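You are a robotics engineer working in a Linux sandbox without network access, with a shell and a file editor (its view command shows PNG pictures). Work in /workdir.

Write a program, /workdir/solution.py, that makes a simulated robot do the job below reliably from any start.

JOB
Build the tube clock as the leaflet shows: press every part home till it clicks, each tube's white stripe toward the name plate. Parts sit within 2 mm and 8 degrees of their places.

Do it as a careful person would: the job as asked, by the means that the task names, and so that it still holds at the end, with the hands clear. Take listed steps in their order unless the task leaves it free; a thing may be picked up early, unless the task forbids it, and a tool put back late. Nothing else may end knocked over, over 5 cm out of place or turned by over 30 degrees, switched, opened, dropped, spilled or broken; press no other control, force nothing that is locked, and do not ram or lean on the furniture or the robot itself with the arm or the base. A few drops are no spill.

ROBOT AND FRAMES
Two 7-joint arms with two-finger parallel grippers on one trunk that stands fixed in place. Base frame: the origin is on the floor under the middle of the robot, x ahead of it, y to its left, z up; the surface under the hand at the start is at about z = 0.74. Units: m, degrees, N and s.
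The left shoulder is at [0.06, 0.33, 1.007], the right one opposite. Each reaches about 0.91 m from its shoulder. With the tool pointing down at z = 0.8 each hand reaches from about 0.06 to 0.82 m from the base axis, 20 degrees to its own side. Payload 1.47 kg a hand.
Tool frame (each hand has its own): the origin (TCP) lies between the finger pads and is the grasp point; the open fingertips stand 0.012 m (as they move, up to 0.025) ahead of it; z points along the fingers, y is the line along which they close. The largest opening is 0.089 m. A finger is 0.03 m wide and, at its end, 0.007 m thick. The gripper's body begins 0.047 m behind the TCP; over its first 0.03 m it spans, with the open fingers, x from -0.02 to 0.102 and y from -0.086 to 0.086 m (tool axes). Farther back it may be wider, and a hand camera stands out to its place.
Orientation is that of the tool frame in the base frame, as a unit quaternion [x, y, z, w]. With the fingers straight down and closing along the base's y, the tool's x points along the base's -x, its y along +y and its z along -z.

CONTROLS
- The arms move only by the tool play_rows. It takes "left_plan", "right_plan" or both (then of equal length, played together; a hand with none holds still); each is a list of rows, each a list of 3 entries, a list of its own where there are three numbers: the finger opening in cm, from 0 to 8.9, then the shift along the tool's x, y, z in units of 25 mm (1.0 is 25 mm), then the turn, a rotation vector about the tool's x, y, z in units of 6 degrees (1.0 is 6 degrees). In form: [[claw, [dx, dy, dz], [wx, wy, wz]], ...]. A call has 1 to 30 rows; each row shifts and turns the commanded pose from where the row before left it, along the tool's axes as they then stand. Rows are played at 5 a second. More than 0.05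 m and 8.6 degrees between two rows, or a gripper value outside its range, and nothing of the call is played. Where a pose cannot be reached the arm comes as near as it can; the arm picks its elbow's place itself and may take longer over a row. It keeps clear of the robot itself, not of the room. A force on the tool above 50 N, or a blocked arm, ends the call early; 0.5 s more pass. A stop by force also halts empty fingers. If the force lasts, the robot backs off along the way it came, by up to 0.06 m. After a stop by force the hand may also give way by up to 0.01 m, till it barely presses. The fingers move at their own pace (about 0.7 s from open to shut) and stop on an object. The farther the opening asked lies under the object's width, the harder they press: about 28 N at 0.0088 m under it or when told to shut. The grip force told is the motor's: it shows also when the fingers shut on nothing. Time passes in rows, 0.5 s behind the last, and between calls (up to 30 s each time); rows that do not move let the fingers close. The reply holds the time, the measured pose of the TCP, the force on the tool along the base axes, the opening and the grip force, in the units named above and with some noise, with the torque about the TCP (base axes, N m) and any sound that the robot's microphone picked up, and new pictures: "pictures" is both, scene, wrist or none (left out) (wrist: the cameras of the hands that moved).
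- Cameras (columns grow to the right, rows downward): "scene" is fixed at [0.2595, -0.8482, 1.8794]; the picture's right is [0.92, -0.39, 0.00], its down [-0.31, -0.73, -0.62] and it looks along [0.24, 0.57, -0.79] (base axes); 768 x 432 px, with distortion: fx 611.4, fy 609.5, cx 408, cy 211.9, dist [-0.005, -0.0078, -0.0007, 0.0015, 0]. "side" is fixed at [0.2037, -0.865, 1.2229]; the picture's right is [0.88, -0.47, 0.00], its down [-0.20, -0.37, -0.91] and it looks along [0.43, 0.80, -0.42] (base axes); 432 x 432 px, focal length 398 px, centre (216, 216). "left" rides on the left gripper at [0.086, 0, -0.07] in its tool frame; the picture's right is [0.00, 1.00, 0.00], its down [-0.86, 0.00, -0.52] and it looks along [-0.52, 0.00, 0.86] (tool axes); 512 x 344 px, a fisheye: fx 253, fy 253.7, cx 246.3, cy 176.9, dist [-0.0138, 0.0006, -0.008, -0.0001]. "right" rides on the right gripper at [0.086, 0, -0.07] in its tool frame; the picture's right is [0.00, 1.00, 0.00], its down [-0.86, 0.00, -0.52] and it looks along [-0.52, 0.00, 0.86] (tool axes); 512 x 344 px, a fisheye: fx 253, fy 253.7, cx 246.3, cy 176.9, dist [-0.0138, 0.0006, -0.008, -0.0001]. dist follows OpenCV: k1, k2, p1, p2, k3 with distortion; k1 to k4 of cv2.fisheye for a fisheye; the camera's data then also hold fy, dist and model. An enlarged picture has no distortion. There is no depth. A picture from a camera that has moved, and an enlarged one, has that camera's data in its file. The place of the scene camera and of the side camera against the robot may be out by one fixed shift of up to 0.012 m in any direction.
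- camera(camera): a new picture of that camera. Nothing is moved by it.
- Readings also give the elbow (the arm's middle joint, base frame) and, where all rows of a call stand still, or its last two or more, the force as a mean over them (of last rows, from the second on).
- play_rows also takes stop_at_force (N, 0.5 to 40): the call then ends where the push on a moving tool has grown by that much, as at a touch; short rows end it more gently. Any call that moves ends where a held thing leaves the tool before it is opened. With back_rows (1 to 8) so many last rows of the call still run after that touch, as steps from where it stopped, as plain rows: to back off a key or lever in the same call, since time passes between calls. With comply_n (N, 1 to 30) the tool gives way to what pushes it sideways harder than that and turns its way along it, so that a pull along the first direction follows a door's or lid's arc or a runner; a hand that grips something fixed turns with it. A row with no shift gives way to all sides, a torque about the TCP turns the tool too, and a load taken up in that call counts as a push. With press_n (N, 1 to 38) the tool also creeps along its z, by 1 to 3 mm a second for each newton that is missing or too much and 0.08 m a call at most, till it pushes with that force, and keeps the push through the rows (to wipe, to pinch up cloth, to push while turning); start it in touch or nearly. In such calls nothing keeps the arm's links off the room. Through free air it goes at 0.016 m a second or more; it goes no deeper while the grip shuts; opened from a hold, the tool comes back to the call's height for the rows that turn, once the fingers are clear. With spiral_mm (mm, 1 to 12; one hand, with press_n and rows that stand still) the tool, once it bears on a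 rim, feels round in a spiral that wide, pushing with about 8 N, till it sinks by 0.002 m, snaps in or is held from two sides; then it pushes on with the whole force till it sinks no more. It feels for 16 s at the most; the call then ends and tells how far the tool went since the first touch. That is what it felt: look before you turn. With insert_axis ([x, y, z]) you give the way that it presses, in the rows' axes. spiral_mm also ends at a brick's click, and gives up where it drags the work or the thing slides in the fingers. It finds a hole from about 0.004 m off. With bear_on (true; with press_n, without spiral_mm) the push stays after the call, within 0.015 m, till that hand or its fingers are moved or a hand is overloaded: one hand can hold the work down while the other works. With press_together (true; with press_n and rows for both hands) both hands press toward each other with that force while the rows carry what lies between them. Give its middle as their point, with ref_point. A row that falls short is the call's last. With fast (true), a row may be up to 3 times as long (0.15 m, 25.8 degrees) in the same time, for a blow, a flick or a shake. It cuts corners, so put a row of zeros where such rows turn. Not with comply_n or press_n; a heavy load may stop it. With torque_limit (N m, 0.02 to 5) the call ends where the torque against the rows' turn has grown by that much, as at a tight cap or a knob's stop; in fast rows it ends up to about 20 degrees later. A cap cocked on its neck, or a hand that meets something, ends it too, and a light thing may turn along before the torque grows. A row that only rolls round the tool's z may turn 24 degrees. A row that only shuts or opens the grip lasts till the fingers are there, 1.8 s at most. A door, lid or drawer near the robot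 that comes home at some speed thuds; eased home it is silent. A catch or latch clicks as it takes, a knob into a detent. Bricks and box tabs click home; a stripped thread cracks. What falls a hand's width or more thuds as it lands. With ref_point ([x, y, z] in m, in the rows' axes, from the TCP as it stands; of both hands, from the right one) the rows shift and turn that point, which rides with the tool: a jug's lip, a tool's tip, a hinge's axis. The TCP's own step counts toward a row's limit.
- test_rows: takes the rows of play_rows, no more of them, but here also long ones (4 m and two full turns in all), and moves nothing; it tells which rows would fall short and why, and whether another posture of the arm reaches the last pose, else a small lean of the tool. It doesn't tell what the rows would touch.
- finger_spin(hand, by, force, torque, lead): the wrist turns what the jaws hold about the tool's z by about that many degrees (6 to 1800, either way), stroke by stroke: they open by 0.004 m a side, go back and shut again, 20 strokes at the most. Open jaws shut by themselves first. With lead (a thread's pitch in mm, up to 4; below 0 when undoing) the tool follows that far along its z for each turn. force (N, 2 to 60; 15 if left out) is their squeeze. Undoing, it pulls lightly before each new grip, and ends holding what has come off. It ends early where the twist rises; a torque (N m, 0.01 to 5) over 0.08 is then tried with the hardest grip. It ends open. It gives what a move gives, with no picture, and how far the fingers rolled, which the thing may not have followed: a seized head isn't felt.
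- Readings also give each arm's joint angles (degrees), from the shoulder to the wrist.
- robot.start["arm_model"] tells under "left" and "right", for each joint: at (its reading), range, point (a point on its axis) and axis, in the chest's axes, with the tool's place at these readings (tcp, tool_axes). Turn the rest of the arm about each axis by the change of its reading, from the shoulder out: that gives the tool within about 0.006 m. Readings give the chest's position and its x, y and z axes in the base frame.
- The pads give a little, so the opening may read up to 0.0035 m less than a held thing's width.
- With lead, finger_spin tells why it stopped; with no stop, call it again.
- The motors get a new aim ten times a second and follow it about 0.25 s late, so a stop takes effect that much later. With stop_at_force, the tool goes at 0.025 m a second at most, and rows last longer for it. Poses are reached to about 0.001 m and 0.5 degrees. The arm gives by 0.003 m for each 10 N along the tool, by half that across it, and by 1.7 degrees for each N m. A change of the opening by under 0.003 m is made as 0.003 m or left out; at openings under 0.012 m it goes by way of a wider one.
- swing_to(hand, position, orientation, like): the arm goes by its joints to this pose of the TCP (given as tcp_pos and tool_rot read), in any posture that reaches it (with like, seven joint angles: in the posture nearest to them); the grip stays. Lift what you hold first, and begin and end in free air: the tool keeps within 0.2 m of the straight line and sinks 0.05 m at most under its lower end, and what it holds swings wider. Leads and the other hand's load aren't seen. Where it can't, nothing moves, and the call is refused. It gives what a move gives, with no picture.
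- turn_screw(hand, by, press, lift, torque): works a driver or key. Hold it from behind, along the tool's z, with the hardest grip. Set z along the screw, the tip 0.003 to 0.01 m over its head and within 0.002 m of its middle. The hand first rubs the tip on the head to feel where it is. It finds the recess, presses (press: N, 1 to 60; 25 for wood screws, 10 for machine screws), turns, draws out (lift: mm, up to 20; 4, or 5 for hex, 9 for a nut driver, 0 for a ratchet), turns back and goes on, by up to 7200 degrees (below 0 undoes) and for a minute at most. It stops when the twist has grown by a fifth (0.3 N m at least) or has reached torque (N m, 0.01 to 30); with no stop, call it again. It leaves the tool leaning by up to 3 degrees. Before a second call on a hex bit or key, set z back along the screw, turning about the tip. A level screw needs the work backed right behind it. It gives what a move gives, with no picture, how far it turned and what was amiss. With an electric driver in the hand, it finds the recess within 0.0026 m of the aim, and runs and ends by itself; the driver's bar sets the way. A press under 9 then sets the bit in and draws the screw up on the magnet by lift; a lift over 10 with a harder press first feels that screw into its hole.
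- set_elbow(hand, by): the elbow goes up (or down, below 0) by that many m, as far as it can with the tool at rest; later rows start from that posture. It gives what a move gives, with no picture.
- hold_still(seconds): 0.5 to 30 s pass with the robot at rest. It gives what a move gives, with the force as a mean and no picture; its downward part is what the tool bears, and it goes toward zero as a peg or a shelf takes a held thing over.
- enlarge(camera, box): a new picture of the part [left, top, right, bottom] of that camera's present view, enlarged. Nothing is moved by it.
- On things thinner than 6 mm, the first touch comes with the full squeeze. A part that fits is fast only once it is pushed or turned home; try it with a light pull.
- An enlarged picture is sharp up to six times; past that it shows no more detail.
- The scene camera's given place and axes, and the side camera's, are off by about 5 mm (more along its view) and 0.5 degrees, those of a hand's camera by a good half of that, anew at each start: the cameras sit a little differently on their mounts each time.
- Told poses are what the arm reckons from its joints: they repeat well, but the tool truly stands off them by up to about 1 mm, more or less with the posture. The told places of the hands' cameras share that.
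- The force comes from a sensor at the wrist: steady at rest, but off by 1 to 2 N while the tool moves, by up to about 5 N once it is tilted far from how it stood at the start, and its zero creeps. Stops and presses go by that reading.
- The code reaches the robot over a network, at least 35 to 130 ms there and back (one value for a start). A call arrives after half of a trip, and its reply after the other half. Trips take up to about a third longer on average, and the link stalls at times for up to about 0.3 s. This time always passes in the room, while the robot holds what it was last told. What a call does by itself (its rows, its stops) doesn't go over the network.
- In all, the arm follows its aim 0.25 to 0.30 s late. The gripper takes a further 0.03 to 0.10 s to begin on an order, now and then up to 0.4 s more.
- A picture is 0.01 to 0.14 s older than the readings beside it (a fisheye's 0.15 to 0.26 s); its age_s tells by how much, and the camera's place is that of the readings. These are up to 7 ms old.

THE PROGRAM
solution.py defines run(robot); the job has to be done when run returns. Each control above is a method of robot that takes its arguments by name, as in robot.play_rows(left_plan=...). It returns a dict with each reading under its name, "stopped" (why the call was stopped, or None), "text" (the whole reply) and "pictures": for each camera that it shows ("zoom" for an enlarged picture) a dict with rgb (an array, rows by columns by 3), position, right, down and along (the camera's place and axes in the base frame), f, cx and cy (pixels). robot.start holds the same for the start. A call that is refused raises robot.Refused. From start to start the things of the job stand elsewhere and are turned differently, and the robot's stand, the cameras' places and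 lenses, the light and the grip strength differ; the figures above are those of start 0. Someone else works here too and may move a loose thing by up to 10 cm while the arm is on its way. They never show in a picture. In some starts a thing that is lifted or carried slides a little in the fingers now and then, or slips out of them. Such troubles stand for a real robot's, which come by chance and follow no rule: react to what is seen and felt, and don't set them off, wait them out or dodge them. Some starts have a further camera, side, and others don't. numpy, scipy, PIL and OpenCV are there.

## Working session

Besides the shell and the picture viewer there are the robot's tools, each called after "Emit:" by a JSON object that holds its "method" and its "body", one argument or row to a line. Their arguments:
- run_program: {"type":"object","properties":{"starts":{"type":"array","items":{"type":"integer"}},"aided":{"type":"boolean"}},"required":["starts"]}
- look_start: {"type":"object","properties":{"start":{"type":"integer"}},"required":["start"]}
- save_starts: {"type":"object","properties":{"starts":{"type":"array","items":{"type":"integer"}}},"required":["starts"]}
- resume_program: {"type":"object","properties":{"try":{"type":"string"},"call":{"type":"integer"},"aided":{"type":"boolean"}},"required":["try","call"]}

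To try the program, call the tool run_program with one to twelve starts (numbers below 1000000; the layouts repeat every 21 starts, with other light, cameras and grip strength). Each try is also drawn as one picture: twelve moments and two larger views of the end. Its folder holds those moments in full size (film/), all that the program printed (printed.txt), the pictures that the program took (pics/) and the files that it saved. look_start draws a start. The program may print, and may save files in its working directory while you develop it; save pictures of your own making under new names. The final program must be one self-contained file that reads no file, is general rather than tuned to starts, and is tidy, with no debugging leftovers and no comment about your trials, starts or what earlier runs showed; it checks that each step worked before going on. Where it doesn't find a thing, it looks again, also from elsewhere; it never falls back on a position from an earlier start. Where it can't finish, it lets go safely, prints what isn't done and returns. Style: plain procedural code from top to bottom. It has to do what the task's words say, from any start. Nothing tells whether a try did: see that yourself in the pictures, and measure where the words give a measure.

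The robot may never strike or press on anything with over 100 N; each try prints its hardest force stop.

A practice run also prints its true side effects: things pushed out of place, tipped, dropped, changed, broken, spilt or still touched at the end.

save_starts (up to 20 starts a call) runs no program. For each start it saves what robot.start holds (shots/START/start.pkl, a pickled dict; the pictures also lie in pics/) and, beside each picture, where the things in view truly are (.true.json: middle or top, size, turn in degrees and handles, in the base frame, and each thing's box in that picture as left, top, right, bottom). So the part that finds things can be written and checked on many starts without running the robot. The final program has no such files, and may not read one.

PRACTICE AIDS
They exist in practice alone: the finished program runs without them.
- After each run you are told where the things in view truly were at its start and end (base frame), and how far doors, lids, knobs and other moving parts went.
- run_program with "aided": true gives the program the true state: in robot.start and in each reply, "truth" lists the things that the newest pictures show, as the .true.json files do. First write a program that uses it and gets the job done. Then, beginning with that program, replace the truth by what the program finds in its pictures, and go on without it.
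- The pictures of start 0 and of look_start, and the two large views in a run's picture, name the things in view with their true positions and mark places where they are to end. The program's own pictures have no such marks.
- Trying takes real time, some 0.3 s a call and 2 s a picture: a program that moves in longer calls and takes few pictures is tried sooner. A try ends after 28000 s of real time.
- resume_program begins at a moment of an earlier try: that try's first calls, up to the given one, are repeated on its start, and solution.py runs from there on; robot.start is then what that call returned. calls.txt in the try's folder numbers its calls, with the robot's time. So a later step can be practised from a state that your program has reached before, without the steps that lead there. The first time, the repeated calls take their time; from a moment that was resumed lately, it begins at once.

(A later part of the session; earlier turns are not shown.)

```bash
cd /workdir; cat src/b_model.py src/c_vision.py src/d_find.py
```

```text
# ---------------------------------------------------------------- shapes
# A thing is a list of convex solids (colour, corners, traced), lowest first, given in mm
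# from the middle of its foot. The outlines of the traced solids serve for measuring.

def block(colour, x, y, z0, z1, half_x, half_y, traced=False):
    corners = [[x + a * half_x, y + b * half_y, z] for z in {z0, z1} for a in (-1, 1) for b in (-1, 1)]
    return colour, np.array(corners) * MM, traced


def lathe(colour, x, y, profile, traced=False):
    """A round solid from its (height, radius) pairs."""
    angles = np.arange(32) * np.pi / 16
    corners = [[x + r * np.cos(a), y + r * np.sin(a), z] for z, r in profile for a in angles]
    return colour, np.array(corners) * MM, traced


def board(colour, length):
    return [block("black", 0, -9, 0, 6, length / 2 - 3, 1.3), block("black", 0, 9, 0, 6, length / 2 - 6, 1.3),
            block(colour, 0, 0, 6, 7.6, length / 2, 11.5), block(colour, 0, 0, 7.6, 7.6, length / 2, 11.5, True)]


MODULES = {"timer": (-10, 28, "red"), "logic": (-54, 44, "blue"),
           "buzzer": (66, 20, "yellow"), "power": (30, 36, "green")}
TUBE_XS = (-101, -71, -15, 15, 71, 101)
LAMP_XS = (-43, 43)
KNOB_XS = (-108, 108)

SHAPES = {
    "timer": board("red", 28) + [
        block("silver", 10.5, 2, 7.6, 10.8, 1.2, 3.8), lathe("black", -2, 1.8, [(7.6, 9), (13.6, 9)]),
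        lathe("black", -2, 1.8, [(13.6, 8.3), (15.6, 8.3)]), lathe("silver", -2, 1.8, [(15.6, 7.9)], True)],
    "logic": board("blue", 44) + [
        block("black", 13, 1.5, 7.6, 9.6, 5, 4.5), block("silver", -7, 1.6, 7.6, 15.6, 12, 8.5),
        block("silver", -7, 1.6, 15.5, 15.5, 11.6, 8.1, True)],
    "buzzer": board("yellow", 20) + [
        lathe("black", 0, 2, [(7.6, 8), (16.5, 8), (17.3, 7.2)], True), lathe("silver", 0, 2, [(17.3, 1.4)], True)],
    "power": board("green", 36) + [
        lathe("navy", 10, 2, [(7.6, 4.4), (18.3, 4.4)], True), block("yellow", -6, 1.5, 7.6, 18.1, 8.3, 8.2, True),
        block("black", -6, 1.5, 18.5, 18.5, 2.8, 8.3)],
    "hood": [block("smoke", 0, 0, 0, 26.3, 84.3, 20, True)],
    "knob": [lathe("gold", 0, 0, [(0, 10.45)], True), lathe("gold", 0, 0, [(0, 11), (15, 11)]),
             lathe("gold", 0, 0, [(15, 10.45)], True)],
    "lamp": [lathe("brass", 0, 0, [(0, 2.3), (7, 2.3)]), lathe("black", 0, 0, [(6.8, 5.45), (25.3, 5.45)], True),
             lathe("orange", 0, 0, [(25.3, 4), (38.7, 4), (40.7, 3.46), (42.2, 2), (42.7, 0.5)], True)],
    "tube": [lathe("black", 0, 0, [(0, 6), (7.5, 6)]), lathe("black", 0, 0, [(7.6, 10.9), (16.3, 10.9)], True),
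             lathe("glass", 0, 0, [(17, 9.3), (54, 9.3), (59, 5)]), lathe("beige", 0, 0, [(49, 7.6)], True)],
    "plinth": [block("brown", 0, 0, 0, 22, 129.5, 57), block("black", 0, 0, 23.6, 23.6, 124, 51.5)]
    + [block(colour, x, 27, 23.6, 23.6, length / 2 + 1, 14) for x, length, colour in MODULES.values()]
    + [block("white", x, y, 29.8, 29.8, length / 2 - short, 3.06, True)
       for x, length, _ in MODULES.values() for y, short in ((18, 1.28), (36, 4.28))]
    + [lathe("white", x, -26, [(30.2, 12 if x in TUBE_XS else 6)], True) for x in TUBE_XS + LAMP_XS],
}


def tip_reach(gap):
    """How far the fingertips stand ahead of the TCP at an opening."""
    return np.sqrt(0.055 ** 2 - ((gap - 0.019) / 2) ** 2) - 0.0296


def hand_solids(gap):
    """The gripper in its tool frame: both fingers with their knuckles, then palm, wrist and cameras."""
    half, tip = gap / 2 / MM, tip_reach(gap) / MM
    solids = []
    for side in (-1, 1):
        solids += [block("hand", 0, side * (half + 3.5), tip - 12, tip, 15, 3.5),
                   block("hand", 0, side * (half + 7), tip - 47, tip - 12, 15.5, 7),
                   block("hand", 0, side * (34 + 0.7 * half), -70, tip - 47, 13, 24)]
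    return solids + [block("hand", 0, 0, -90, -47, 24, 52), block("hand", 0, 0, -260, -90, 42, 50),
                     block("hand", 88, 0, -100, -60, 18, 15), block("hand", -48, 0, -125, -80, 14, 17)]


# ---------------------------------------------------------------- pictures

def project(picture, points):
    """The pixels at which points of the base frame show."""
    local = place(inverse(picture["pose"]), points)
    x, y, z = local[..., 0], local[..., 1], local[..., 2]
    if picture.get("model") == "fisheye":
        radius = np.maximum(np.hypot(x, y), 1e-9)
        angle = np.arctan2(radius, z)
        scale = angle * np.polyval(np.r_[picture["dist"][::-1], 1], angle ** 2) / radius
    else:
        scale = 1 / np.maximum(z, 1e-3)
    return np.stack([picture["cx"] + picture["f"] * x * scale,
                     picture["cy"] + picture.get("fy", picture["f"]) * y * scale], -1)


def camera_pose(picture):
    pose = shift(*picture["position"])
    pose[:3, :3] = np.array([picture["right"], picture["down"], picture["along"]]).T
    return pose


def remount(picture, correction):
    """The picture with its camera set right on its mount."""
    mount = picture["mount"] @ correction
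    return dict(picture, mount=mount, pose=mount @ inverse(picture["mount"]) @ picture["pose"])


def draw_solids(picture, solids, pose, size):
    """A map of which solid (counted from 1) shows at each pixel."""
    labels = np.zeros(size, np.uint8)
    from_below = (picture["pose"] - pose)[:3, 3] @ pose[:3, 2] < 0
    for number, (_, corners, _) in sorted(enumerate(solids, 1), reverse=bool(from_below)):
        hull = cv2.convexHull(project(picture, place(pose, corners)).astype(np.float32))
        cv2.fillConvexPoly(labels, np.round(hull * 16).astype(np.int32), number, shift=4)
    return labels


def outline(picture, corners, pose):
    """Points along a solid's outline as the camera sees it, with their outward directions."""
    pixels = project(picture, place(pose, corners))
    order = cv2.convexHull(pixels.astype(np.float32), returnPoints=False).ravel()
    ring = np.r_[order, order[0]]
    run = np.r_[0, np.cumsum(np.linalg.norm(np.diff(corners[ring], axis=0), axis=1))]
    steps = np.linspace(0, run[-1], int(np.clip(run[-1] / (2 * MM), 16, 80)), endpoint=False) + 0.3 * MM
    points = np.stack([np.interp(steps, run, corners[ring, k]) for k in range(3)], 1)
    along = np.diff(pixels[ring], axis=0)[np.searchsorted(run, steps).clip(1, len(order)) - 1]
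    return points, along[:, ::-1] * [1, -1] / np.maximum(np.linalg.norm(along, axis=1), 1e-9)[:, None]


def sample(image, pixels, order=1):
    """An image's values at pixels; 0 outside it."""
    return map_coordinates(image, [pixels[..., 1], pixels[..., 0]], order=order)


def trace_edges(picture, solids, pose, reach):
    """Find a thing's outlines within reach (m) of where the pose puts them.

    Gives the model's points, the pixels found for them, the outward directions, the pixels
    per metre and the edges' contrast."""
    labels = draw_solids(picture, solids, pose, picture["free"].shape)
    found = [(np.zeros((0, 3)), np.zeros((0, 2)), np.zeros((0, 2)), np.zeros(0), np.zeros(0))]
    for number, (colour, corners, traced) in enumerate(solids, 1):
        if not traced:
            continue
        points, normals = outline(picture, corners, pose)
        pixels = project(picture, place(pose, points))
        scale = picture["f"] / np.linalg.norm(place(pose, corners.mean(0)) - picture["pose"][:3, 3])
        steps = np.arange(-1, 1.001, 0.5 / max(2.5, round(reach * scale))) * max(2.5, round(reach * scale))
        lines = pixels[:, None] + steps[:, None] * normals[:, None]
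        seen = (sample(labels, pixels - 2 * normals, 0) == number) & (sample(labels, pixels + 2 * normals, 0) < number)
        seen &= sample(picture["free"], lines, 0).all(1)
        if not seen.any():
            continue
        points, normals, pixels, lines = points[seen], normals[seen], pixels[seen], lines[seen]
        across = normals[:, None, ::-1] * [1.5, -1.5]
        profiles = np.stack([sum(sample(layer, lines + k * across) for k in (-1, 0, 1)) / 3
                             for layer in picture["layers"]], -1)
        rim = np.stack([sample(layer, pixels - max(3, reach * scale / 2) * normals) for layer in picture["layers"]], -1)
        unlike = np.linalg.norm(profiles - (255 if colour == "white" else np.median(rim, 0)), axis=-1)
        rise = unlike[:, 2:] - unlike[:, :-2]
        rows, peak = np.arange(len(rise)), rise[:, 1:-1].argmax(1) + 1
        before, top, after = (rise[rows, peak + k] for k in (-1, 0, 1))
        offset = steps[peak + 1] + 0.25 * (before - after) / np.minimum(before - 2 * top + after, -1e-6)
        contrast = top * (top >= before) * (top >= after)
        found.append((points, pixels + offset[:, None] * normals, normals, np.full(len(points), scale), contrast))
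    return [np.concatenate(column) for column in zip(*found)]


def nudge(values):
    """A small motion from three shifts (mm) and three turns (degrees)."""
    return shift(*np.asarray(values[:3]) * MM) @ spin(values[3:6], 1)


def fit_pose(pictures, solids, pose, slack, reach=3.0, mount_slack=1e-3):
    """Refine a pose by a thing's outlines.

    slack tells how far it may be off in its own axes (three times mm, three times degrees).
    Gives the pose, the share of the outline that agrees and the correction of the camera."""
    slack = np.r_[np.maximum(slack, 1e-3), np.ones(6) * mount_slack]
    values, share = np.zeros(12), 0.0

    def corrected(values):
        return pose @ nudge(values[:6] * slack[:6]), [remount(p, nudge(values[6:] * slack[6:])) for p in pictures]

    def misses(values):
        now, views = corrected(values)
        return np.concatenate([((project(view, place(now, points)) - pixels) * normals).sum(1) / scale / MM
                               for view, (points, pixels, normals, scale, _) in zip(views, edges)])

    for step in reach, max(0.6 * reach, 0.8), max(0.3 * reach, 0.8), 0.8, 0.6:
        now, views = corrected(values)
        edges = [trace_edges(view, solids, now, step * MM) for view in views]
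        weight = np.clip((np.concatenate([edge[4] for edge in edges]) - 1) / 3, 0, 1)
        if weight.sum() < 8:
            return pose, 0.0, np.eye(4)
        miss = misses(values)
        slopes = np.stack([(misses(values + 0.01 * unit) - miss) / 0.01 for unit in np.eye(12)], 1)
        change = np.zeros(12)
        for width in np.geomspace(step, 0.25 * step, 8):
            trust = weight / (1 + ((miss + slopes @ change) / width) ** 2) ** 2 / (3 * width) ** 2
            change = -np.linalg.solve(slopes.T * trust @ slopes + np.eye(12), slopes.T * trust @ miss + values)
        values = values + change
        share = np.mean((np.abs(miss + slopes @ change) < 0.35) & (weight > 0.3))
    return corrected(values)[0], share, nudge(values[6:] * slack[6:])


def edge_map(picture):
    """Each pixel's edge as a complex number: its size tells how clear it is, its angle is twice its direction."""
    smooth = [cv2.GaussianBlur(np.sqrt(layer), (0, 0), 1) for layer in picture["layers"]]
    slopes = [np.dstack(np.gradient(layer)) @ [1j, 1] for layer in smooth]
    energy = cv2.GaussianBlur(np.sum(np.abs(slopes) ** 2, 0), (0, 0), 4)
    return np.sum(np.square(slopes), 0) / (energy + 15 * np.median(energy) + 1e-6)


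def learn_marks(picture, solids, pose):
    """The edges that an enlarged picture shows on a thing: their places in its frame and their directions."""
    edges, camera = edge_map(picture), inverse(pose) @ picture["pose"]
    rows, columns = np.nonzero((np.abs(edges) > 0.6) & (picture["free"] > 0))
    rays = np.stack([columns - picture["cx"], rows - picture["cy"], 0 * rows + picture["f"]], 1) @ camera[:3, :3].T
    rays /= np.linalg.norm(rays, axis=1)[:, None]
    depth = np.full(len(rays), np.inf)
    for colour, corners, _ in solids:
        faces = ConvexHull(np.r_[corners, corners - 0.2 * MM * Z]).equations
        slant = rays @ faces[:, :3].T
        crossing = (0.5 * MM - faces @ camera[:, 3]) / slant
        enter, leave = np.where(slant < 0, crossing, 0).max(1), np.where(slant > 0, crossing, 1).min(1)
        # What shows through glass is not part of the thing, and of the smoked hood only the rim is.
        hit = (enter < leave) & (leave - enter < {"glass": 0, "smoke": 4 * MM}.get(colour, 1))
        depth[hit] = np.minimum(depth, enter + 0.6 * MM)[hit]
    kept = np.nonzero(depth < np.inf)[0]
    kept = kept[::len(kept) // 700 + 1]
    return camera[:3, 3] + depth[kept, None] * rays[kept], np.angle(edges[rows[kept], columns[kept]])


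def follow_marks(picture, points, angles, frame, spread):
    """How marks have moved in a frame, as for nudge; spread tells what to expect. Also gives how clear they are."""
    edges, middle, scatter = edge_map(picture), np.zeros(6), np.diag(np.square(spread))
    for blur in 5, 4, 3, 2, 1.5, 1, 1, 1, 0.7, 0.7, 0.7, 0.7:
        tries = RANDOM.multivariate_normal(middle, scatter, 500)
        turns = Rotation.from_rotvec(np.radians(tries[:, 3:])).as_matrix()
        moved = points @ turns.transpose(0, 2, 1) + tries[:, None, :3] * MM
        pixels = project(picture, place(frame, moved)).astype(np.float32)
        scores = sum(cv2.remap(cv2.GaussianBlur(part, (0, 0), blur), pixels, None, cv2.INTER_LINEAR) @ wave / len(wave)
                     for part, wave in ((edges.real, np.cos(angles)), (edges.imag, np.sin(angles))))
        best = tries[np.argsort(0.003 * abs(scores.max()) * np.square(tries / spread).sum(1) - scores)[:40]]
        middle, scatter = best.mean(0), 1.5 * np.cov(best.T)
    return middle, scores.max()


# ---------------------------------------------------------------- finding things

# Red over green, blue over green and brightness, as logarithms against the table: middle and spread.
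COLOURS = {
    "table": ((0, 0, 0), (0.035, 0.03, 0.25)), "wood": ((0.5, -0.58, 0.2), (0.05, 0.07, 0.2)),
    "black": ((0.16, -0.1, -0.95), (0.12, 0.1, 0.33)), "brown": ((0.42, -0.26, -0.48), (0.1, 0.09, 0.22)),
    "red": ((1, -0.22, -0.7), (0.33, 0.08, 0.4)), "blue": ((-0.08, 0.27, -0.55), (0.18, 0.13, 0.25)),
    "yellow": ((0.42, -0.95, 0), (0.08, 0.38, 0.3)), "green": ((-0.3, -0.55, -0.42), (0.27, 0.16, 0.22)),
    "brass": ((0.46, -0.9, 0.1), (0.05, 0.14, 0.35)), "shade": ((0.25, -0.45, -0.45), (0.14, 0.2, 0.25)),
    "orange": ((0.8, -0.6, -0.4), (0.15, 0.22, 0.28)), "navy": ((0.13, 0.03, -0.86), (0.1, 0.18, 0.3)),
    "silver": ((0.27, -0.22, 0.45), (0.05, 0.05, 0.4)), "white": ((0.28, -0.24, 0.25), (0.05, 0.05, 0.5)),
    "beige": ((0.28, -0.25, 0.1), (0.05, 0.05, 0.22)), "smoke": ((0.23, -0.14, -0.17), (0.04, 0.04, 0.15)),
    "glass": ((0.14, -0.09, -0.21), (0.09, 0.08, 0.3)), "gleam": ((0.29, -0.62, 0.6), (0.05, 0.1, 0.2)),
}
# Two more layers of evidence follow these: for brass in any light, and for the table or a wooden rack.
LAYER = {colour: number for number, colour in enumerate([*COLOURS, "gold", "ground"])}

# The colours that give a thing away, each with the height (mm) at which it shows on an upright thing.
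# The first shows however the thing lies.
KEYS = {"timer": {"red": 8}, "logic": {"blue": 8, "silver": 15}, "buzzer": {"yellow": 8, "black": 16},
        "power": {"green": 8, "yellow": 17}, "hood": {"smoke": 26}, "knob": {"brass": 14},
        "lamp": {"orange": 34}, "tube": {"black": 12, "beige": 50}, "plinth": {"black": 24}}
ROUND = ("knob", "lamp", "tube")
# The turns by which a thing may have tipped over, each with how far (mm) it is then off the table.
TIPS = {"lamp": [(90 * Y, 0), (45 * Y, 7)], "tube": [(88 * Y, 0)], "knob": [(90 * Y, 0)],
        "hood": [(90 * X, 0)],
        **dict.fromkeys(MODULES, [(180 * X, 0), (120 * X, 0), (-100 * X, 0), (108 * Y, 0), (-108 * Y, 0)])}

# Maps of the table have a value for each of these points.
CELL = 2 * MM
GRID = np.dstack(np.meshgrid(np.arange(0.25, 1.05, CELL), np.arange(-0.75, 0.8, CELL), [TABLE_Z], indexing="ij"))
FLAT = np.zeros(GRID.shape[:2], np.float32)


def cell_of(points):
    """Row and column of points in the maps of the table."""
    cells = np.round((np.asarray(points)[..., :2] - GRID[0, 0, :2]) / CELL).astype(int)
    return tuple(np.moveaxis(cells.clip(0, np.array(GRID.shape[:2]) - 1), -1, 0))


def table_colour(layers):
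    """The colour of a picture's bluish part, which is the table wherever that is in view."""
    red, _, blue = layers
    bluish = blue >= min(1.25, np.quantile(blue / (red + 2), 0.9)) * (red + 2)
    return np.array([np.median(layer[bluish]) + 1 for layer in layers])


def weigh_colours(picture, thinning=1):
    """The picture, with every so many pixels kept, and how strongly each speaks for each colour."""
    picture = dict(picture, **{key: picture[key] / thinning for key in ("f", "fy", "cx", "cy") if key in picture})
    picture["free"] = picture["free"][::thinning, ::thinning]
    picture["layers"] = [layer[::thinning, ::thinning] for layer in picture["layers"]]
    logs = [np.log(layer / float(level) + 0.1) for layer, level in zip(picture["layers"], picture["table"])]
    features = logs[0] - logs[1], logs[2] - logs[1], logs[1]
    density = np.stack([(1 + sum(((feature - m) / s) ** 2 for feature, m, s in zip(features, middle, spread)) / 6) ** -4
                        / float(np.prod(spread)) for middle, spread in COLOURS.values()])
    others = density[1:].mean(0) + 2
    evidence = np.log(density / (0.5 * density[0] + others)).clip(-1.5, 1.5)
    evidence[0] = np.log(density[0] / others).clip(-2, 0.7)
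    gold = evidence[[LAYER["brass"], LAYER["shade"], LAYER["gleam"]]].max(0)
    ground = np.maximum(evidence[0], evidence[LAYER["wood"]].clip(-2, 0.4))
    return dict(picture, evidence=(np.r_[evidence, [gold, ground]] * picture["free"]).astype(np.float16), relief=FLAT)


def table_map(pictures, colour, height):
    """How strongly the pictures speak for a colour at a height (mm) over each cell of the table."""
    total, weight = -0.3, 0.3
    for picture in pictures:
        pixels = np.array([project(picture, row + np.outer(relief + height * MM, Z))
                           for row, relief in zip(GRID, picture["relief"])], np.float32)
        evidence, free = (cv2.remap(layer.astype(np.float32), pixels, None, cv2.INTER_LINEAR)
                          for layer in (picture["evidence"][LAYER[colour]], picture["free"]))
        nearness = (0.4 / np.linalg.norm(GRID - picture["pose"][:3, 3], axis=-1)) ** 2
        total, weight = total + nearness * evidence, weight + nearness * free
    return total / weight


def corners_of(solids, pose):
    return place(pose, np.concatenate([corners for _, corners, _ in solids]))


def middle_of(solids, pose):
    corners = corners_of(solids, np.eye(4))
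    return place(pose, (corners.min(0) + corners.max(0)) / 2)


def lowest(solids, pose):
    return corners_of(solids, pose)[:, 2].min()


def resting(solids, turn, spot):
    """The pose of a thing that is turned so and rests with its middle over the spot."""
    x, y, _ = spot - middle_of(solids, turn)
    return shift(x, y, spot[2] - lowest(solids, turn)) @ turn


def agreement(pictures, solids, pose, shifts):
    """For each shift of the pose, how well the thing's colours and the bare ground round it match the pictures."""
    middle, total, weight = middle_of(solids, pose), 0, 1e-9
    layers = np.array([LAYER["ground"]] + [LAYER[colour] for colour, _, _ in solids])
    for picture in pictures:
        scale = picture["f"] / np.linalg.norm(middle - picture["pose"][:3, 3])
        rim = int(3 * MM * scale + 1.5)
        pixels = project(picture, corners_of(solids, pose)).clip(-400, 900)
        corner, size = pixels.min(0).astype(int) - rim, np.ptp(pixels, axis=0).astype(int) + 2 * rim + 2
        labels = draw_solids(dict(picture, cx=picture["cx"] - corner[0], cy=picture["cy"] - corner[1]),
                             solids, pose, size[::-1])
        rows, columns = np.nonzero(cv2.dilate(labels, np.ones((2 * rim + 1,) * 2, np.uint8)))
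        chosen = np.linspace(0, len(rows) - 1, min(len(rows), 250 + 50 * len(solids))).astype(int)
        rows, columns = rows[chosen], columns[chosen]
        moves = np.round(project(picture, middle + shifts) - project(picture, middle)).astype(int) + corner
        at = tuple((moves[:, k, None] + index).clip(0, limit - 1)
                   for k, index, limit in zip((1, 0), (rows, columns), picture["free"].shape))
        labels = labels[rows, columns]
        share = np.where(labels > 0, 1 / max(1, np.sum(labels > 0)), 0.5 / max(1, np.sum(labels == 0)))
        seen = picture["free"][at] @ (share * (labels > 0))
        total = total + scale * (seen * (picture["evidence"][(layers[labels],) + at] @ share) - 0.1 * (1 - seen))
        weight = weight + scale * (0.9 * seen + 0.1)
    return total / weight


def rank(pictures, solids, poses, radius):
    """Each pose shifted, within a radius, to where it matches the pictures best; with its score, the best first."""
    steps = np.linspace(-radius, radius, 2 * int(min(radius / (1.5 * MM), 6)) + 1)
    shifts = np.stack(np.meshgrid(steps, steps, [0]), -1).reshape(-1, 3)
    found = []
    for pose in poses:
        scores = agreement(pictures, solids, pose, shifts) - (0.15 if tilt_of(pose) > 5 else 0)
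        found.append((scores.max(), shift(*shifts[scores.argmax()]) @ pose))
    return sorted(found, key=lambda entry: -entry[0])


def match(pictures, solids, poses, radius):
    """The best score and pose of a thing that is within a radius, and a few degrees of yaw, of one of the poses."""
    score, pose = rank(pictures, solids, poses, radius)[0]
    for yaw_step in 4, 1.5:
        radius = max(radius / 3, 1.6 * MM)
        poses = [turned_about(middle_of(solids, pose), k * yaw_step) @ pose for k in (0, -1, 1, -2, 2)]
        score, pose = rank(pictures, solids, poses, radius)[0]
    return score, pose


def match_freely(pictures, solids, pose):
    """Like match, for a thing that may lie askew on something else. It takes pictures from two sides."""
    ray = middle_of(solids, pose) - pictures[-1]["pose"][:3, 3]
    turn, shifts, best = np.eye(4), np.outer(np.linspace(-0.06, 0.06, 61), ray / np.linalg.norm(ray)), -np.inf
    for spread in np.geomspace(1, 0.15, 150):
        scores = np.mean([agreement([picture], solids, turn @ pose, shifts) for picture in pictures], 0)
        if scores.max() > best:
            best, pose = scores.max(), shift(*shifts[scores.argmax()]) @ turn @ pose
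        middle = middle_of(solids, pose)
        turn = shift(*middle) @ spin(RANDOM.normal(size=3), 15 * spread) @ shift(*-middle)
        shifts = RANDOM.normal(size=(60, 3)) * 3 * MM * spread
    return best, shift(z=max(0, TABLE_Z - lowest(solids, pose))) @ pose


def ways_to_rest(kind, spot, fallen):
    """The poses in which a thing may be found at a spot: upright and, if asked for, fallen over."""
    return [shift(z=height * MM) @ resting(SHAPES[kind], spin(Z, yaw) @ spin(tip, 1), spot)
            for tip, height in [(0 * Y, 0)] + (TIPS[kind] if fallen else [])
            for yaw in ([0] if kind in ROUND and tip[1] % 180 == 0 else range(0, 360, 15))]


def candidates(pictures, kind, allowed, count):
    """The places at which a kind's colours show best, with bare ground round them."""
    sizes = np.ptp(corners_of(SHAPES[kind], np.eye(4)), axis=0)
    upright = np.mean([table_map(pictures, colour, height) for colour, height in KEYS[kind].items()], 0)
    fallen, bare = table_map(pictures, next(iter(KEYS[kind])), 8), 0.6 * table_map(pictures, "ground", 8)
    blur = 0.25 * sizes[:2].min() / CELL
    strength = np.max([cv2.GaussianBlur(colours - bare, (0, 0), blur)
                       + cv2.GaussianBlur(1.7 * bare - colours, (0, 0), 5 * blur) for colours in (upright, fallen)], 0)
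    strength[~allowed] = -np.inf
    spots = []
    for _ in range(count):
        cell = np.unravel_index(strength.argmax(), strength.shape)
        spots.append(GRID[cell] + pictures[0]["relief"][cell] * Z)
        strength[np.linalg.norm((GRID - spots[-1])[..., :2], axis=-1) < max(0.5 * sizes.max(), 0.025)] = -np.inf
    return spots


def best_views(pictures, spot):
    """The three nearest pictures that show a spot."""
    seeing = [picture for picture in pictures if sample(picture["free"], project(picture, spot[None]), 0)[0]]
    return sorted(seeing, key=lambda picture: np.linalg.norm(picture["pose"][:3, 3] - spot))[:3]


def search(pictures, kind, solids, allowed, count, fallen=False):
    """The likeliest poses of things of a kind, each with its score, the best first."""
    radius = {"plinth": 0.06, "hood": 0.05}.get(kind, 0.015)
    found = [match(best_views(pictures, spot), solids, ways_to_rest(kind, spot, fallen), radius)
             for spot in candidates(pictures, kind, allowed, count) if best_views(pictures, spot)]
    return sorted(found, key=lambda entry: -entry[0])


def stripe_heading(picture, pose):
    """Which way a standing tube's white stripe faces, or None if the picture does not show it."""
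    angles = heading(picture["pose"][:3, 3] - pose[:3, 3]) + np.arange(-84, 85)
    ring = 11 * MM * np.stack([np.cos(np.radians(angles)), np.sin(np.radians(angles)), 0 * angles], 1)
    pixels = project(picture, pose[:3, 3] + ring[:, None] + np.outer(np.arange(10, 14.1, 0.5) * MM, Z))
    light = np.median(np.log(sample(np.min(picture["layers"], 0), pixels) + 8), 1)
    sums = np.convolve(light, np.ones(8) / 8, "valid")
    contrast = np.minimum(sums[12:-20], sums[20:-12]) - np.maximum(sums[:-32], sums[32:])
    if contrast.max() < 0.5:
        return None
    near = np.abs(np.arange(len(light)) - contrast.argmax() - 19.5) < 16
    whiteness = (light[near] - light[near].min()) / np.ptp(light[near])
    return np.average(angles[near], weights=np.clip(whiteness - 0.35, 0, 0.3))


def knob_by_bore(pictures, pose):
    """A knob's pose, end for end as the dark bore in its foot tells, judged by the end that shows best."""
    ends = pose, pose @ shift(z=0.015) @ spin(Y, 180)

    def facing(view):
        camera = place(inverse(ends[view[1]]), view[0]["pose"][:3, 3])
        return -camera[2] / np.linalg.norm(camera)

    picture, end = max(product(pictures, (0, 1)), key=facing)
    middle, ring = (np.median(sample(picture["layers"][1], project(picture, place(ends[end], circle))))
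                    for _, circle, _ in (lathe("gold", 0, 0, [(0, radius)]) for radius in (1.5, 7)))
    return ends[end if middle < 0.75 * ring else 1 - end]
```

```bash
cd /workdir; cat dev/log.py | head -90; ls runs/042_start161 | grep -v pkl; for s in 160 161 162 163 164 165; do echo == $s; ls runs/042_start$s/*grip_hood.pkl; grep -n "hood shifted\|Setback" runs/042_start$s/log.txt 2>/dev/null| cut -c1-150; done
```

```text
import pickle, time as _time
np.set_printoptions(precision=2,suppress=True,linewidth=200)
_S={'n':0,'t':0,'f':None,'step':''}
def LOG(*a):
    if _S['f'] is None: _S['f']=open('log.txt','w')
    print('%6.1f'%_S['t'],*a,file=_S['f'],flush=True)
def six(T): return np.r_[T[:3,3]*1000,turn_vector(T)]
def _wrap(name):
    def deco(g):
        f=globals()[name]
        globals()[name]=lambda *a,**k: g(f,*a,**k)
    return deco
@_wrap('take_readings')
def _(f,r):
    _S['t']=r.get('time',_S['t']); return f(r)
def _keep(z,tag,**kw):
    _S['n']+=1; pickle.dump(dict({k:v for k,v in z.items() if k not in('layers','cells','evidence')},**kw),open('%03d_%s.pkl'%(_S['n'],tag),'wb'))
@_wrap('close_up')
def _(f,robot,hand,*a,**k):
    import sys
    who=sys._getframe(2).f_code.co_name
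    who={'take_hold':'grip'}.get(who,who)
    z=f(robot,hand,*a,**k); A=ARMS[hand]
    _keep(z,who[:6]+'_'+_S['step'],tool=A['tool'],gap=A['gap'],load=A['load'],plinth=WORLD['plinth'],seated=list(WORLD['seated'])); return z
@_wrap('wide_view')
def _(f,robot,hand):
    z=f(robot,hand); _keep(z,'wide'); return z
@_wrap('search')
def _(f,pics,kind,*a):
    _S['quiet']=1; r=f(pics,kind,*a); _S['quiet']=0
    LOG(' search',kind,' '.join('%.2f(%.3f,%.3f%s)'%(s,*middle_of(SHAPES[kind],p)[:2],' t%.0f'%tilt_of(p) if tilt_of(p)>5 else '') for s,p in r)); return r
@_wrap('match')
def _(f,*a):
    r=f(*a)
    import sys
    if not _S.get('quiet'): LOG('  match %.2f #%d'%(r[0],_S['n']),r[1][:3,3]*1000,'yaw %.0f tilt %.0f'%(heading(r[1][:3,0]),tilt_of(r[1])))
    return r
@_wrap('fit_pose')
def _(f,pics,solids,pose,*a):
    r=f(pics,solids,pose,*a)
    if not _S.get('quiet'): LOG('  fit %.2f #%d'%(r[1],_S['n']),six(inverse(pose)@r[0]),six(r[2]) if len(a)>2 else '')
    return r
@_wrap('stripe_heading')
def _(f,*a):
    r=f(*a); LOG('  stripe',r); return r
@_wrap('plan_move')
def _(f,kind,pose,*a):
    t=_time.process_time(); m=f(kind,pose,*a)
    LOG(' PLAN',kind,m['hand'],'slant %.0f w%.0f'%(180-tilt_of(pose@m['grasp']),m['width']*1000),m['aim']+('' if m['aim']=='seat' else ' %s tilt %.0f'%(m['target'][:2,3],tilt_of(m['target']))),'grasp',six(m['grasp'])[:3],'%.1fs'%(_time.process_time()-t)); return m
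@_wrap('install')
def _(f,robot,kind,seat):
    _S['step']=kind; LOG('=====',kind,seat[0,3])
    try: return f(robot,kind,seat)
    except Exception as e:
        LOG('!!!!!',repr(e)); k=(kind,round(seat[0,3],3)); _S[k]=_S.get(k,0)+1
        if _S.get('skip') and _S[k]>=5: LOG('SKIP',k); clear_hands(robot); WORLD['seated'].append((kind,seat)); return
        raise
@_wrap('push_in')
def _(f,robot,hand,home):
    _S['home']=home; _S['line']=''
    try: r=f(robot,hand,home)
    finally: _S['home']=None; LOG('  PUSH',_S['step'],hand[0],_S['line'])
    return r
@_wrap('play')
def _(f,robot,hand,poses,**o):
    r=f(robot,hand,poses,**o); A=ARMS[hand]
    if _S.get('home') is not None and A['load']:
        e=(inverse(WORLD['plinth'])@A['tool']@A['load']['held']-inverse(WORLD['plinth'])@_S['home'])[:3,3]*1000
        _S['line']+=' %s%s:%.1f(%.1f,%.1f)%s%s'%('' if 'comply_n' in o else 'w' if len(poses)>5 else 'y',o.get('press_n'),e[2],e[0],e[1],r.get('heard') or '',' STOP '+r['stopped'].split('): ')[-1][:28] if r['stopped'] else '')
    elif r['stopped'] or r.get('heard'): LOG('  stop',str(r['stopped'])[:75],r.get('heard'),'z %.4f gap %.4f'%(A['tool'][2,3],A['gap']),r[hand+'_ft_force'])
    return r
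@_wrap('pick')
def _(f,robot,m,pose):
    f(robot,m,pose); A=ARMS[m['hand']]; LOG('  picked gap %.1f'%(A['gap']*1000),six(A['load']['held']@m['grasp'])[:3])
@_wrap('identify')
def _(f,pics,kind,spot):
    _S['quiet']=1
    try: r=f(pics,kind,spot)
    finally: _S['quiet']=0
    LOG('  ident %.2f #%d'%(r[0],_S['n']),r[1][:3,3]*1000,'yaw %.0f tilt %.0f'%(heading(r[1][:3,0]),tilt_of(r[1]))); return r
@_wrap('follow_marks')
def _(f,*a):
    r=f(*a); LOG('  SLIDE' if (np.abs(r[0])>[1,1,1.5,2,1.8,1.5]).any() else '  hold',_S['step'],'#%d %.2f'%(_S['n'],r[1]),np.round(r[0],1)); return r
@_wrap('clear_hands')
def _(f,robot):
    try: return f(robot)
    except Exception as e: LOG('!!!!! in clear_hands',repr(e)); raise
@_wrap('survey')
calls.txt
film
film.png
log.txt
pics
printed.txt
solution.py
== 160
== 161
runs/042_start161/043_grip_hood.pkl
runs/042_start161/064_grip_hood.pkl
runs/042_start161/084_grip_hood.pkl
runs/042_start161/089_grip_hood.pkl
runs/042_start161/103_grip_hood.pkl
runs/042_start161/108_grip_hood.pkl
runs/042_start161/124_grip_hood.pkl
runs/042_start161/129_grip_hood.pkl
85: 402.4 !!!!! hood shifted [-0.   -0.07  0.  ]
96: 489.1 !!!!! Setback('the hood did not click in')
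113: 587.9 !!!!! Setback('the hood slipped')
114: 588.8 !!!!! in clear_hands Setback('the hood slipped')
149: 771.0 !!!!! hood shifted [-0.07 -0.   -0.  ]
150: 776.5 !!!!! Setback('the hood has moved')
180: 916.0 !!!!! Setback('tripped on purpose')
245:1246.8 !!!!! Setback('tripped on purpose')
== 162
runs/042_start162/125_grip_hood.pkl
runs/042_start162/147_grip_hood.pkl
runs/042_start162/164_grip_hood.pkl
runs/042_start162/165_grip_hood.pkl
runs/042_start162/170_grip_hood.pkl
runs/042_start162/187_grip_hood.pkl
runs/042_start162/188_grip_hood.pkl
runs/042_start162/193_grip_hood.pkl
28: 136.2 !!!!! Setback('tripped on purpose')
29: 137.2 !!!!! in clear_hands Setback('set_down fails on purpose')
30: 138.2 !!!!! in clear_hands Setback('set_down fails on purpose')
70: 369.3 !!!!! Setback('tripped on purpose')
71: 370.2 !!!!! in clear_hands Setback('set_down fails on purpose')
72: 371.1 !!!!! in clear_hands Setback('set_down fails on purpose')
114: 651.1 !!!!! Setback('tripped on purpose')
115: 652.0 !!!!! in clear_hands Setback('set_down fails on purpose')
116: 652.9 !!!!! in clear_hands Setback('set_down fails on purpose')
159: 927.1 !!!!! Setback('tripped on purpose')
198:1133.5 !!!!! hood shifted [ 0.06 -0.04  0.  ]
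202:1145.1 !!!!! Setback('tripped on purpose')
230:1292.5 !!!!! hood shifted [ 0.05 -0.04  0.  ]
236:1328.9 !!!!! Setback('the hood did not click in')
269:1553.1 !!!!! Setback('the hood did not click in')
310:1815.4 !!!!! Setback('tripped on purpose')
348:2041.3 !!!!! Setback('tripped on purpose')
349:2042.3 !!!!! in clear_hands Setback('set_down fails on purpose')
350:2043.3 !!!!! in clear_hands Setback('set_down fails on purpose')
407:2287.8 !!!!! Setback('tripped on purpose')
== 163
runs/042_start163/119_grip_hood.pkl
runs/042_start163/133_grip_hood.pkl
runs/042_start163/147_grip_hood.pkl
runs/042_start163/163_grip_hood.pkl
runs/042_start163/168_grip_hood.pkl
28: 141.1 !!!!! Setback('tripped on purpose')
29: 142.1 !!!!! in clear_hands Setback('set_down fails on purpose')
30: 143.1 !!!!! in clear_hands Setback('set_down fails on purpose')
70: 380.5 !!!!! Setback('tripped on purpose')
71: 382.2 !!!!! in clear_hands Setback('set_down fails on purpose')
72: 383.1 !!!!! in clear_hands Setback('set_down fails on purpose')
115: 661.5 !!!!! Setback('tripped on purpose')
153: 896.4 !!!!! Setback('tripped on purpose')
182:1050.6 !!!!! hood shifted [0.   0.06 0.  ]
183:1056.2 !!!!! Setback('the hood has moved')
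198:1138.1 !!!!! hood shifted [0.   0.05 0.  ]
199:1143.6 !!!!! Setback('the hood has moved')
217:1245.5 !!!!! Setback('tripped on purpose')
260:1483.9 !!!!! Setback('tripped on purpose')
288:1656.6 !!!!! Setback('tripped on purpose')
363:1935.1 !!!!! Setback('tripped on purpose')
== 164
runs/042_start164/123_grip_hood.pkl
runs/042_start164/137_grip_hood.pkl
runs/042_start164/159_grip_hood.pkl
43: 206.2 !!!!! Setback('tripped on purpose')
75: 395.9 !!!!! Setback('tripped on purpose')
76: 396.8 !!!!! in clear_hands Setback('set_down fails on purpose')
77: 397.8 !!!!! in clear_hands Setback('set_down fails on purpose')
136: 726.1 !!!!! Setback('the fingers did not get the power')
162: 877.6 !!!!! Setback('tripped on purpose')
163: 878.4 !!!!! in clear_hands Setback('set_down fails on purpose')
164: 879.3 !!!!! in clear_hands Setback('set_down fails on purpose')
201:1083.5 !!!!! hood shifted [ 0.06  0.01 -0.  ]
202:1089.3 !!!!! Setback('the hood has moved')
217:1171.7 !!!!! hood shifted [-0.06 -0.01 -0.  ]
221:1191.3 !!!!! Setback('tripped on purpose')
262:1405.2 !!!!! Setback('tripped on purpose')
289:1565.5 !!!!! Setback('tripped on purpose')
290:1566.4 !!!!! in clear_hands Setback('set_down fails on purpose')
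291:1567.3 !!!!! in clear_hands Setback('set_down fails on purpose')
341:1827.8 !!!!! Setback('tripped on purpose')
== 165
runs/042_start165/134_grip_hood.pkl
runs/042_start165/150_grip_hood.pkl
runs/042_start165/167_grip_hood.pkl
runs/042_start165/168_grip_hood.pkl
runs/042_start165/173_grip_hood.pkl
runs/042_start165/190_grip_hood.pkl
runs/042_start165/204_grip_hood.pkl
runs/042_start165/209_grip_hood.pkl
runs/042_start165/226_grip_hood.pkl
runs/042_start165/227_grip_hood.pkl
runs/042_start165/232_grip_hood.pkl
27: 138.6 !!!!! Setback('the fingers did not get the timer')
47: 251.5 !!!!! Setback('tripped on purpose')
80: 434.1 !!!!! Setback('tripped on purpose')
111: 607.3 !!!!! Setback('tripped on purpose')
112: 608.2 !!!!! in clear_hands Setback('set_down fails on purpose')
113: 609.1 !!!!! in clear_hands Setback('set_down fails on purpose')
167: 934.7 !!!!! Setback('tripped on purpose')
168: 935.6 !!!!! in clear_hands Setback('set_down fails on purpose')
169: 936.5 !!!!! in clear_hands Setback('set_down fails on purpose')
206:1152.4 !!!!! hood shifted [-0.01 -0.07  0.  ]
210:1166.2 !!!!! Setback('tripped on purpose')
228:1274.2 !!!!! hood shifted [ 0.07 -0.01 -0.  ]
234:1310.7 !!!!! Setback('the hood did not click in')
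267:1535.9 !!!!! Setback('the hood did not click in')
283:1652.8 !!!!! Setback('the hood slipped')
315:1815.1 !!!!! Setback('the hood did not click in')
358:2068.7 !!!!! Setback('tripped on purpose')
390:2271.6 !!!!! Setback('tripped on purpose')ls: cannot access 'runs/042_start160/*grip_hood.pkl': No such file or directory
```

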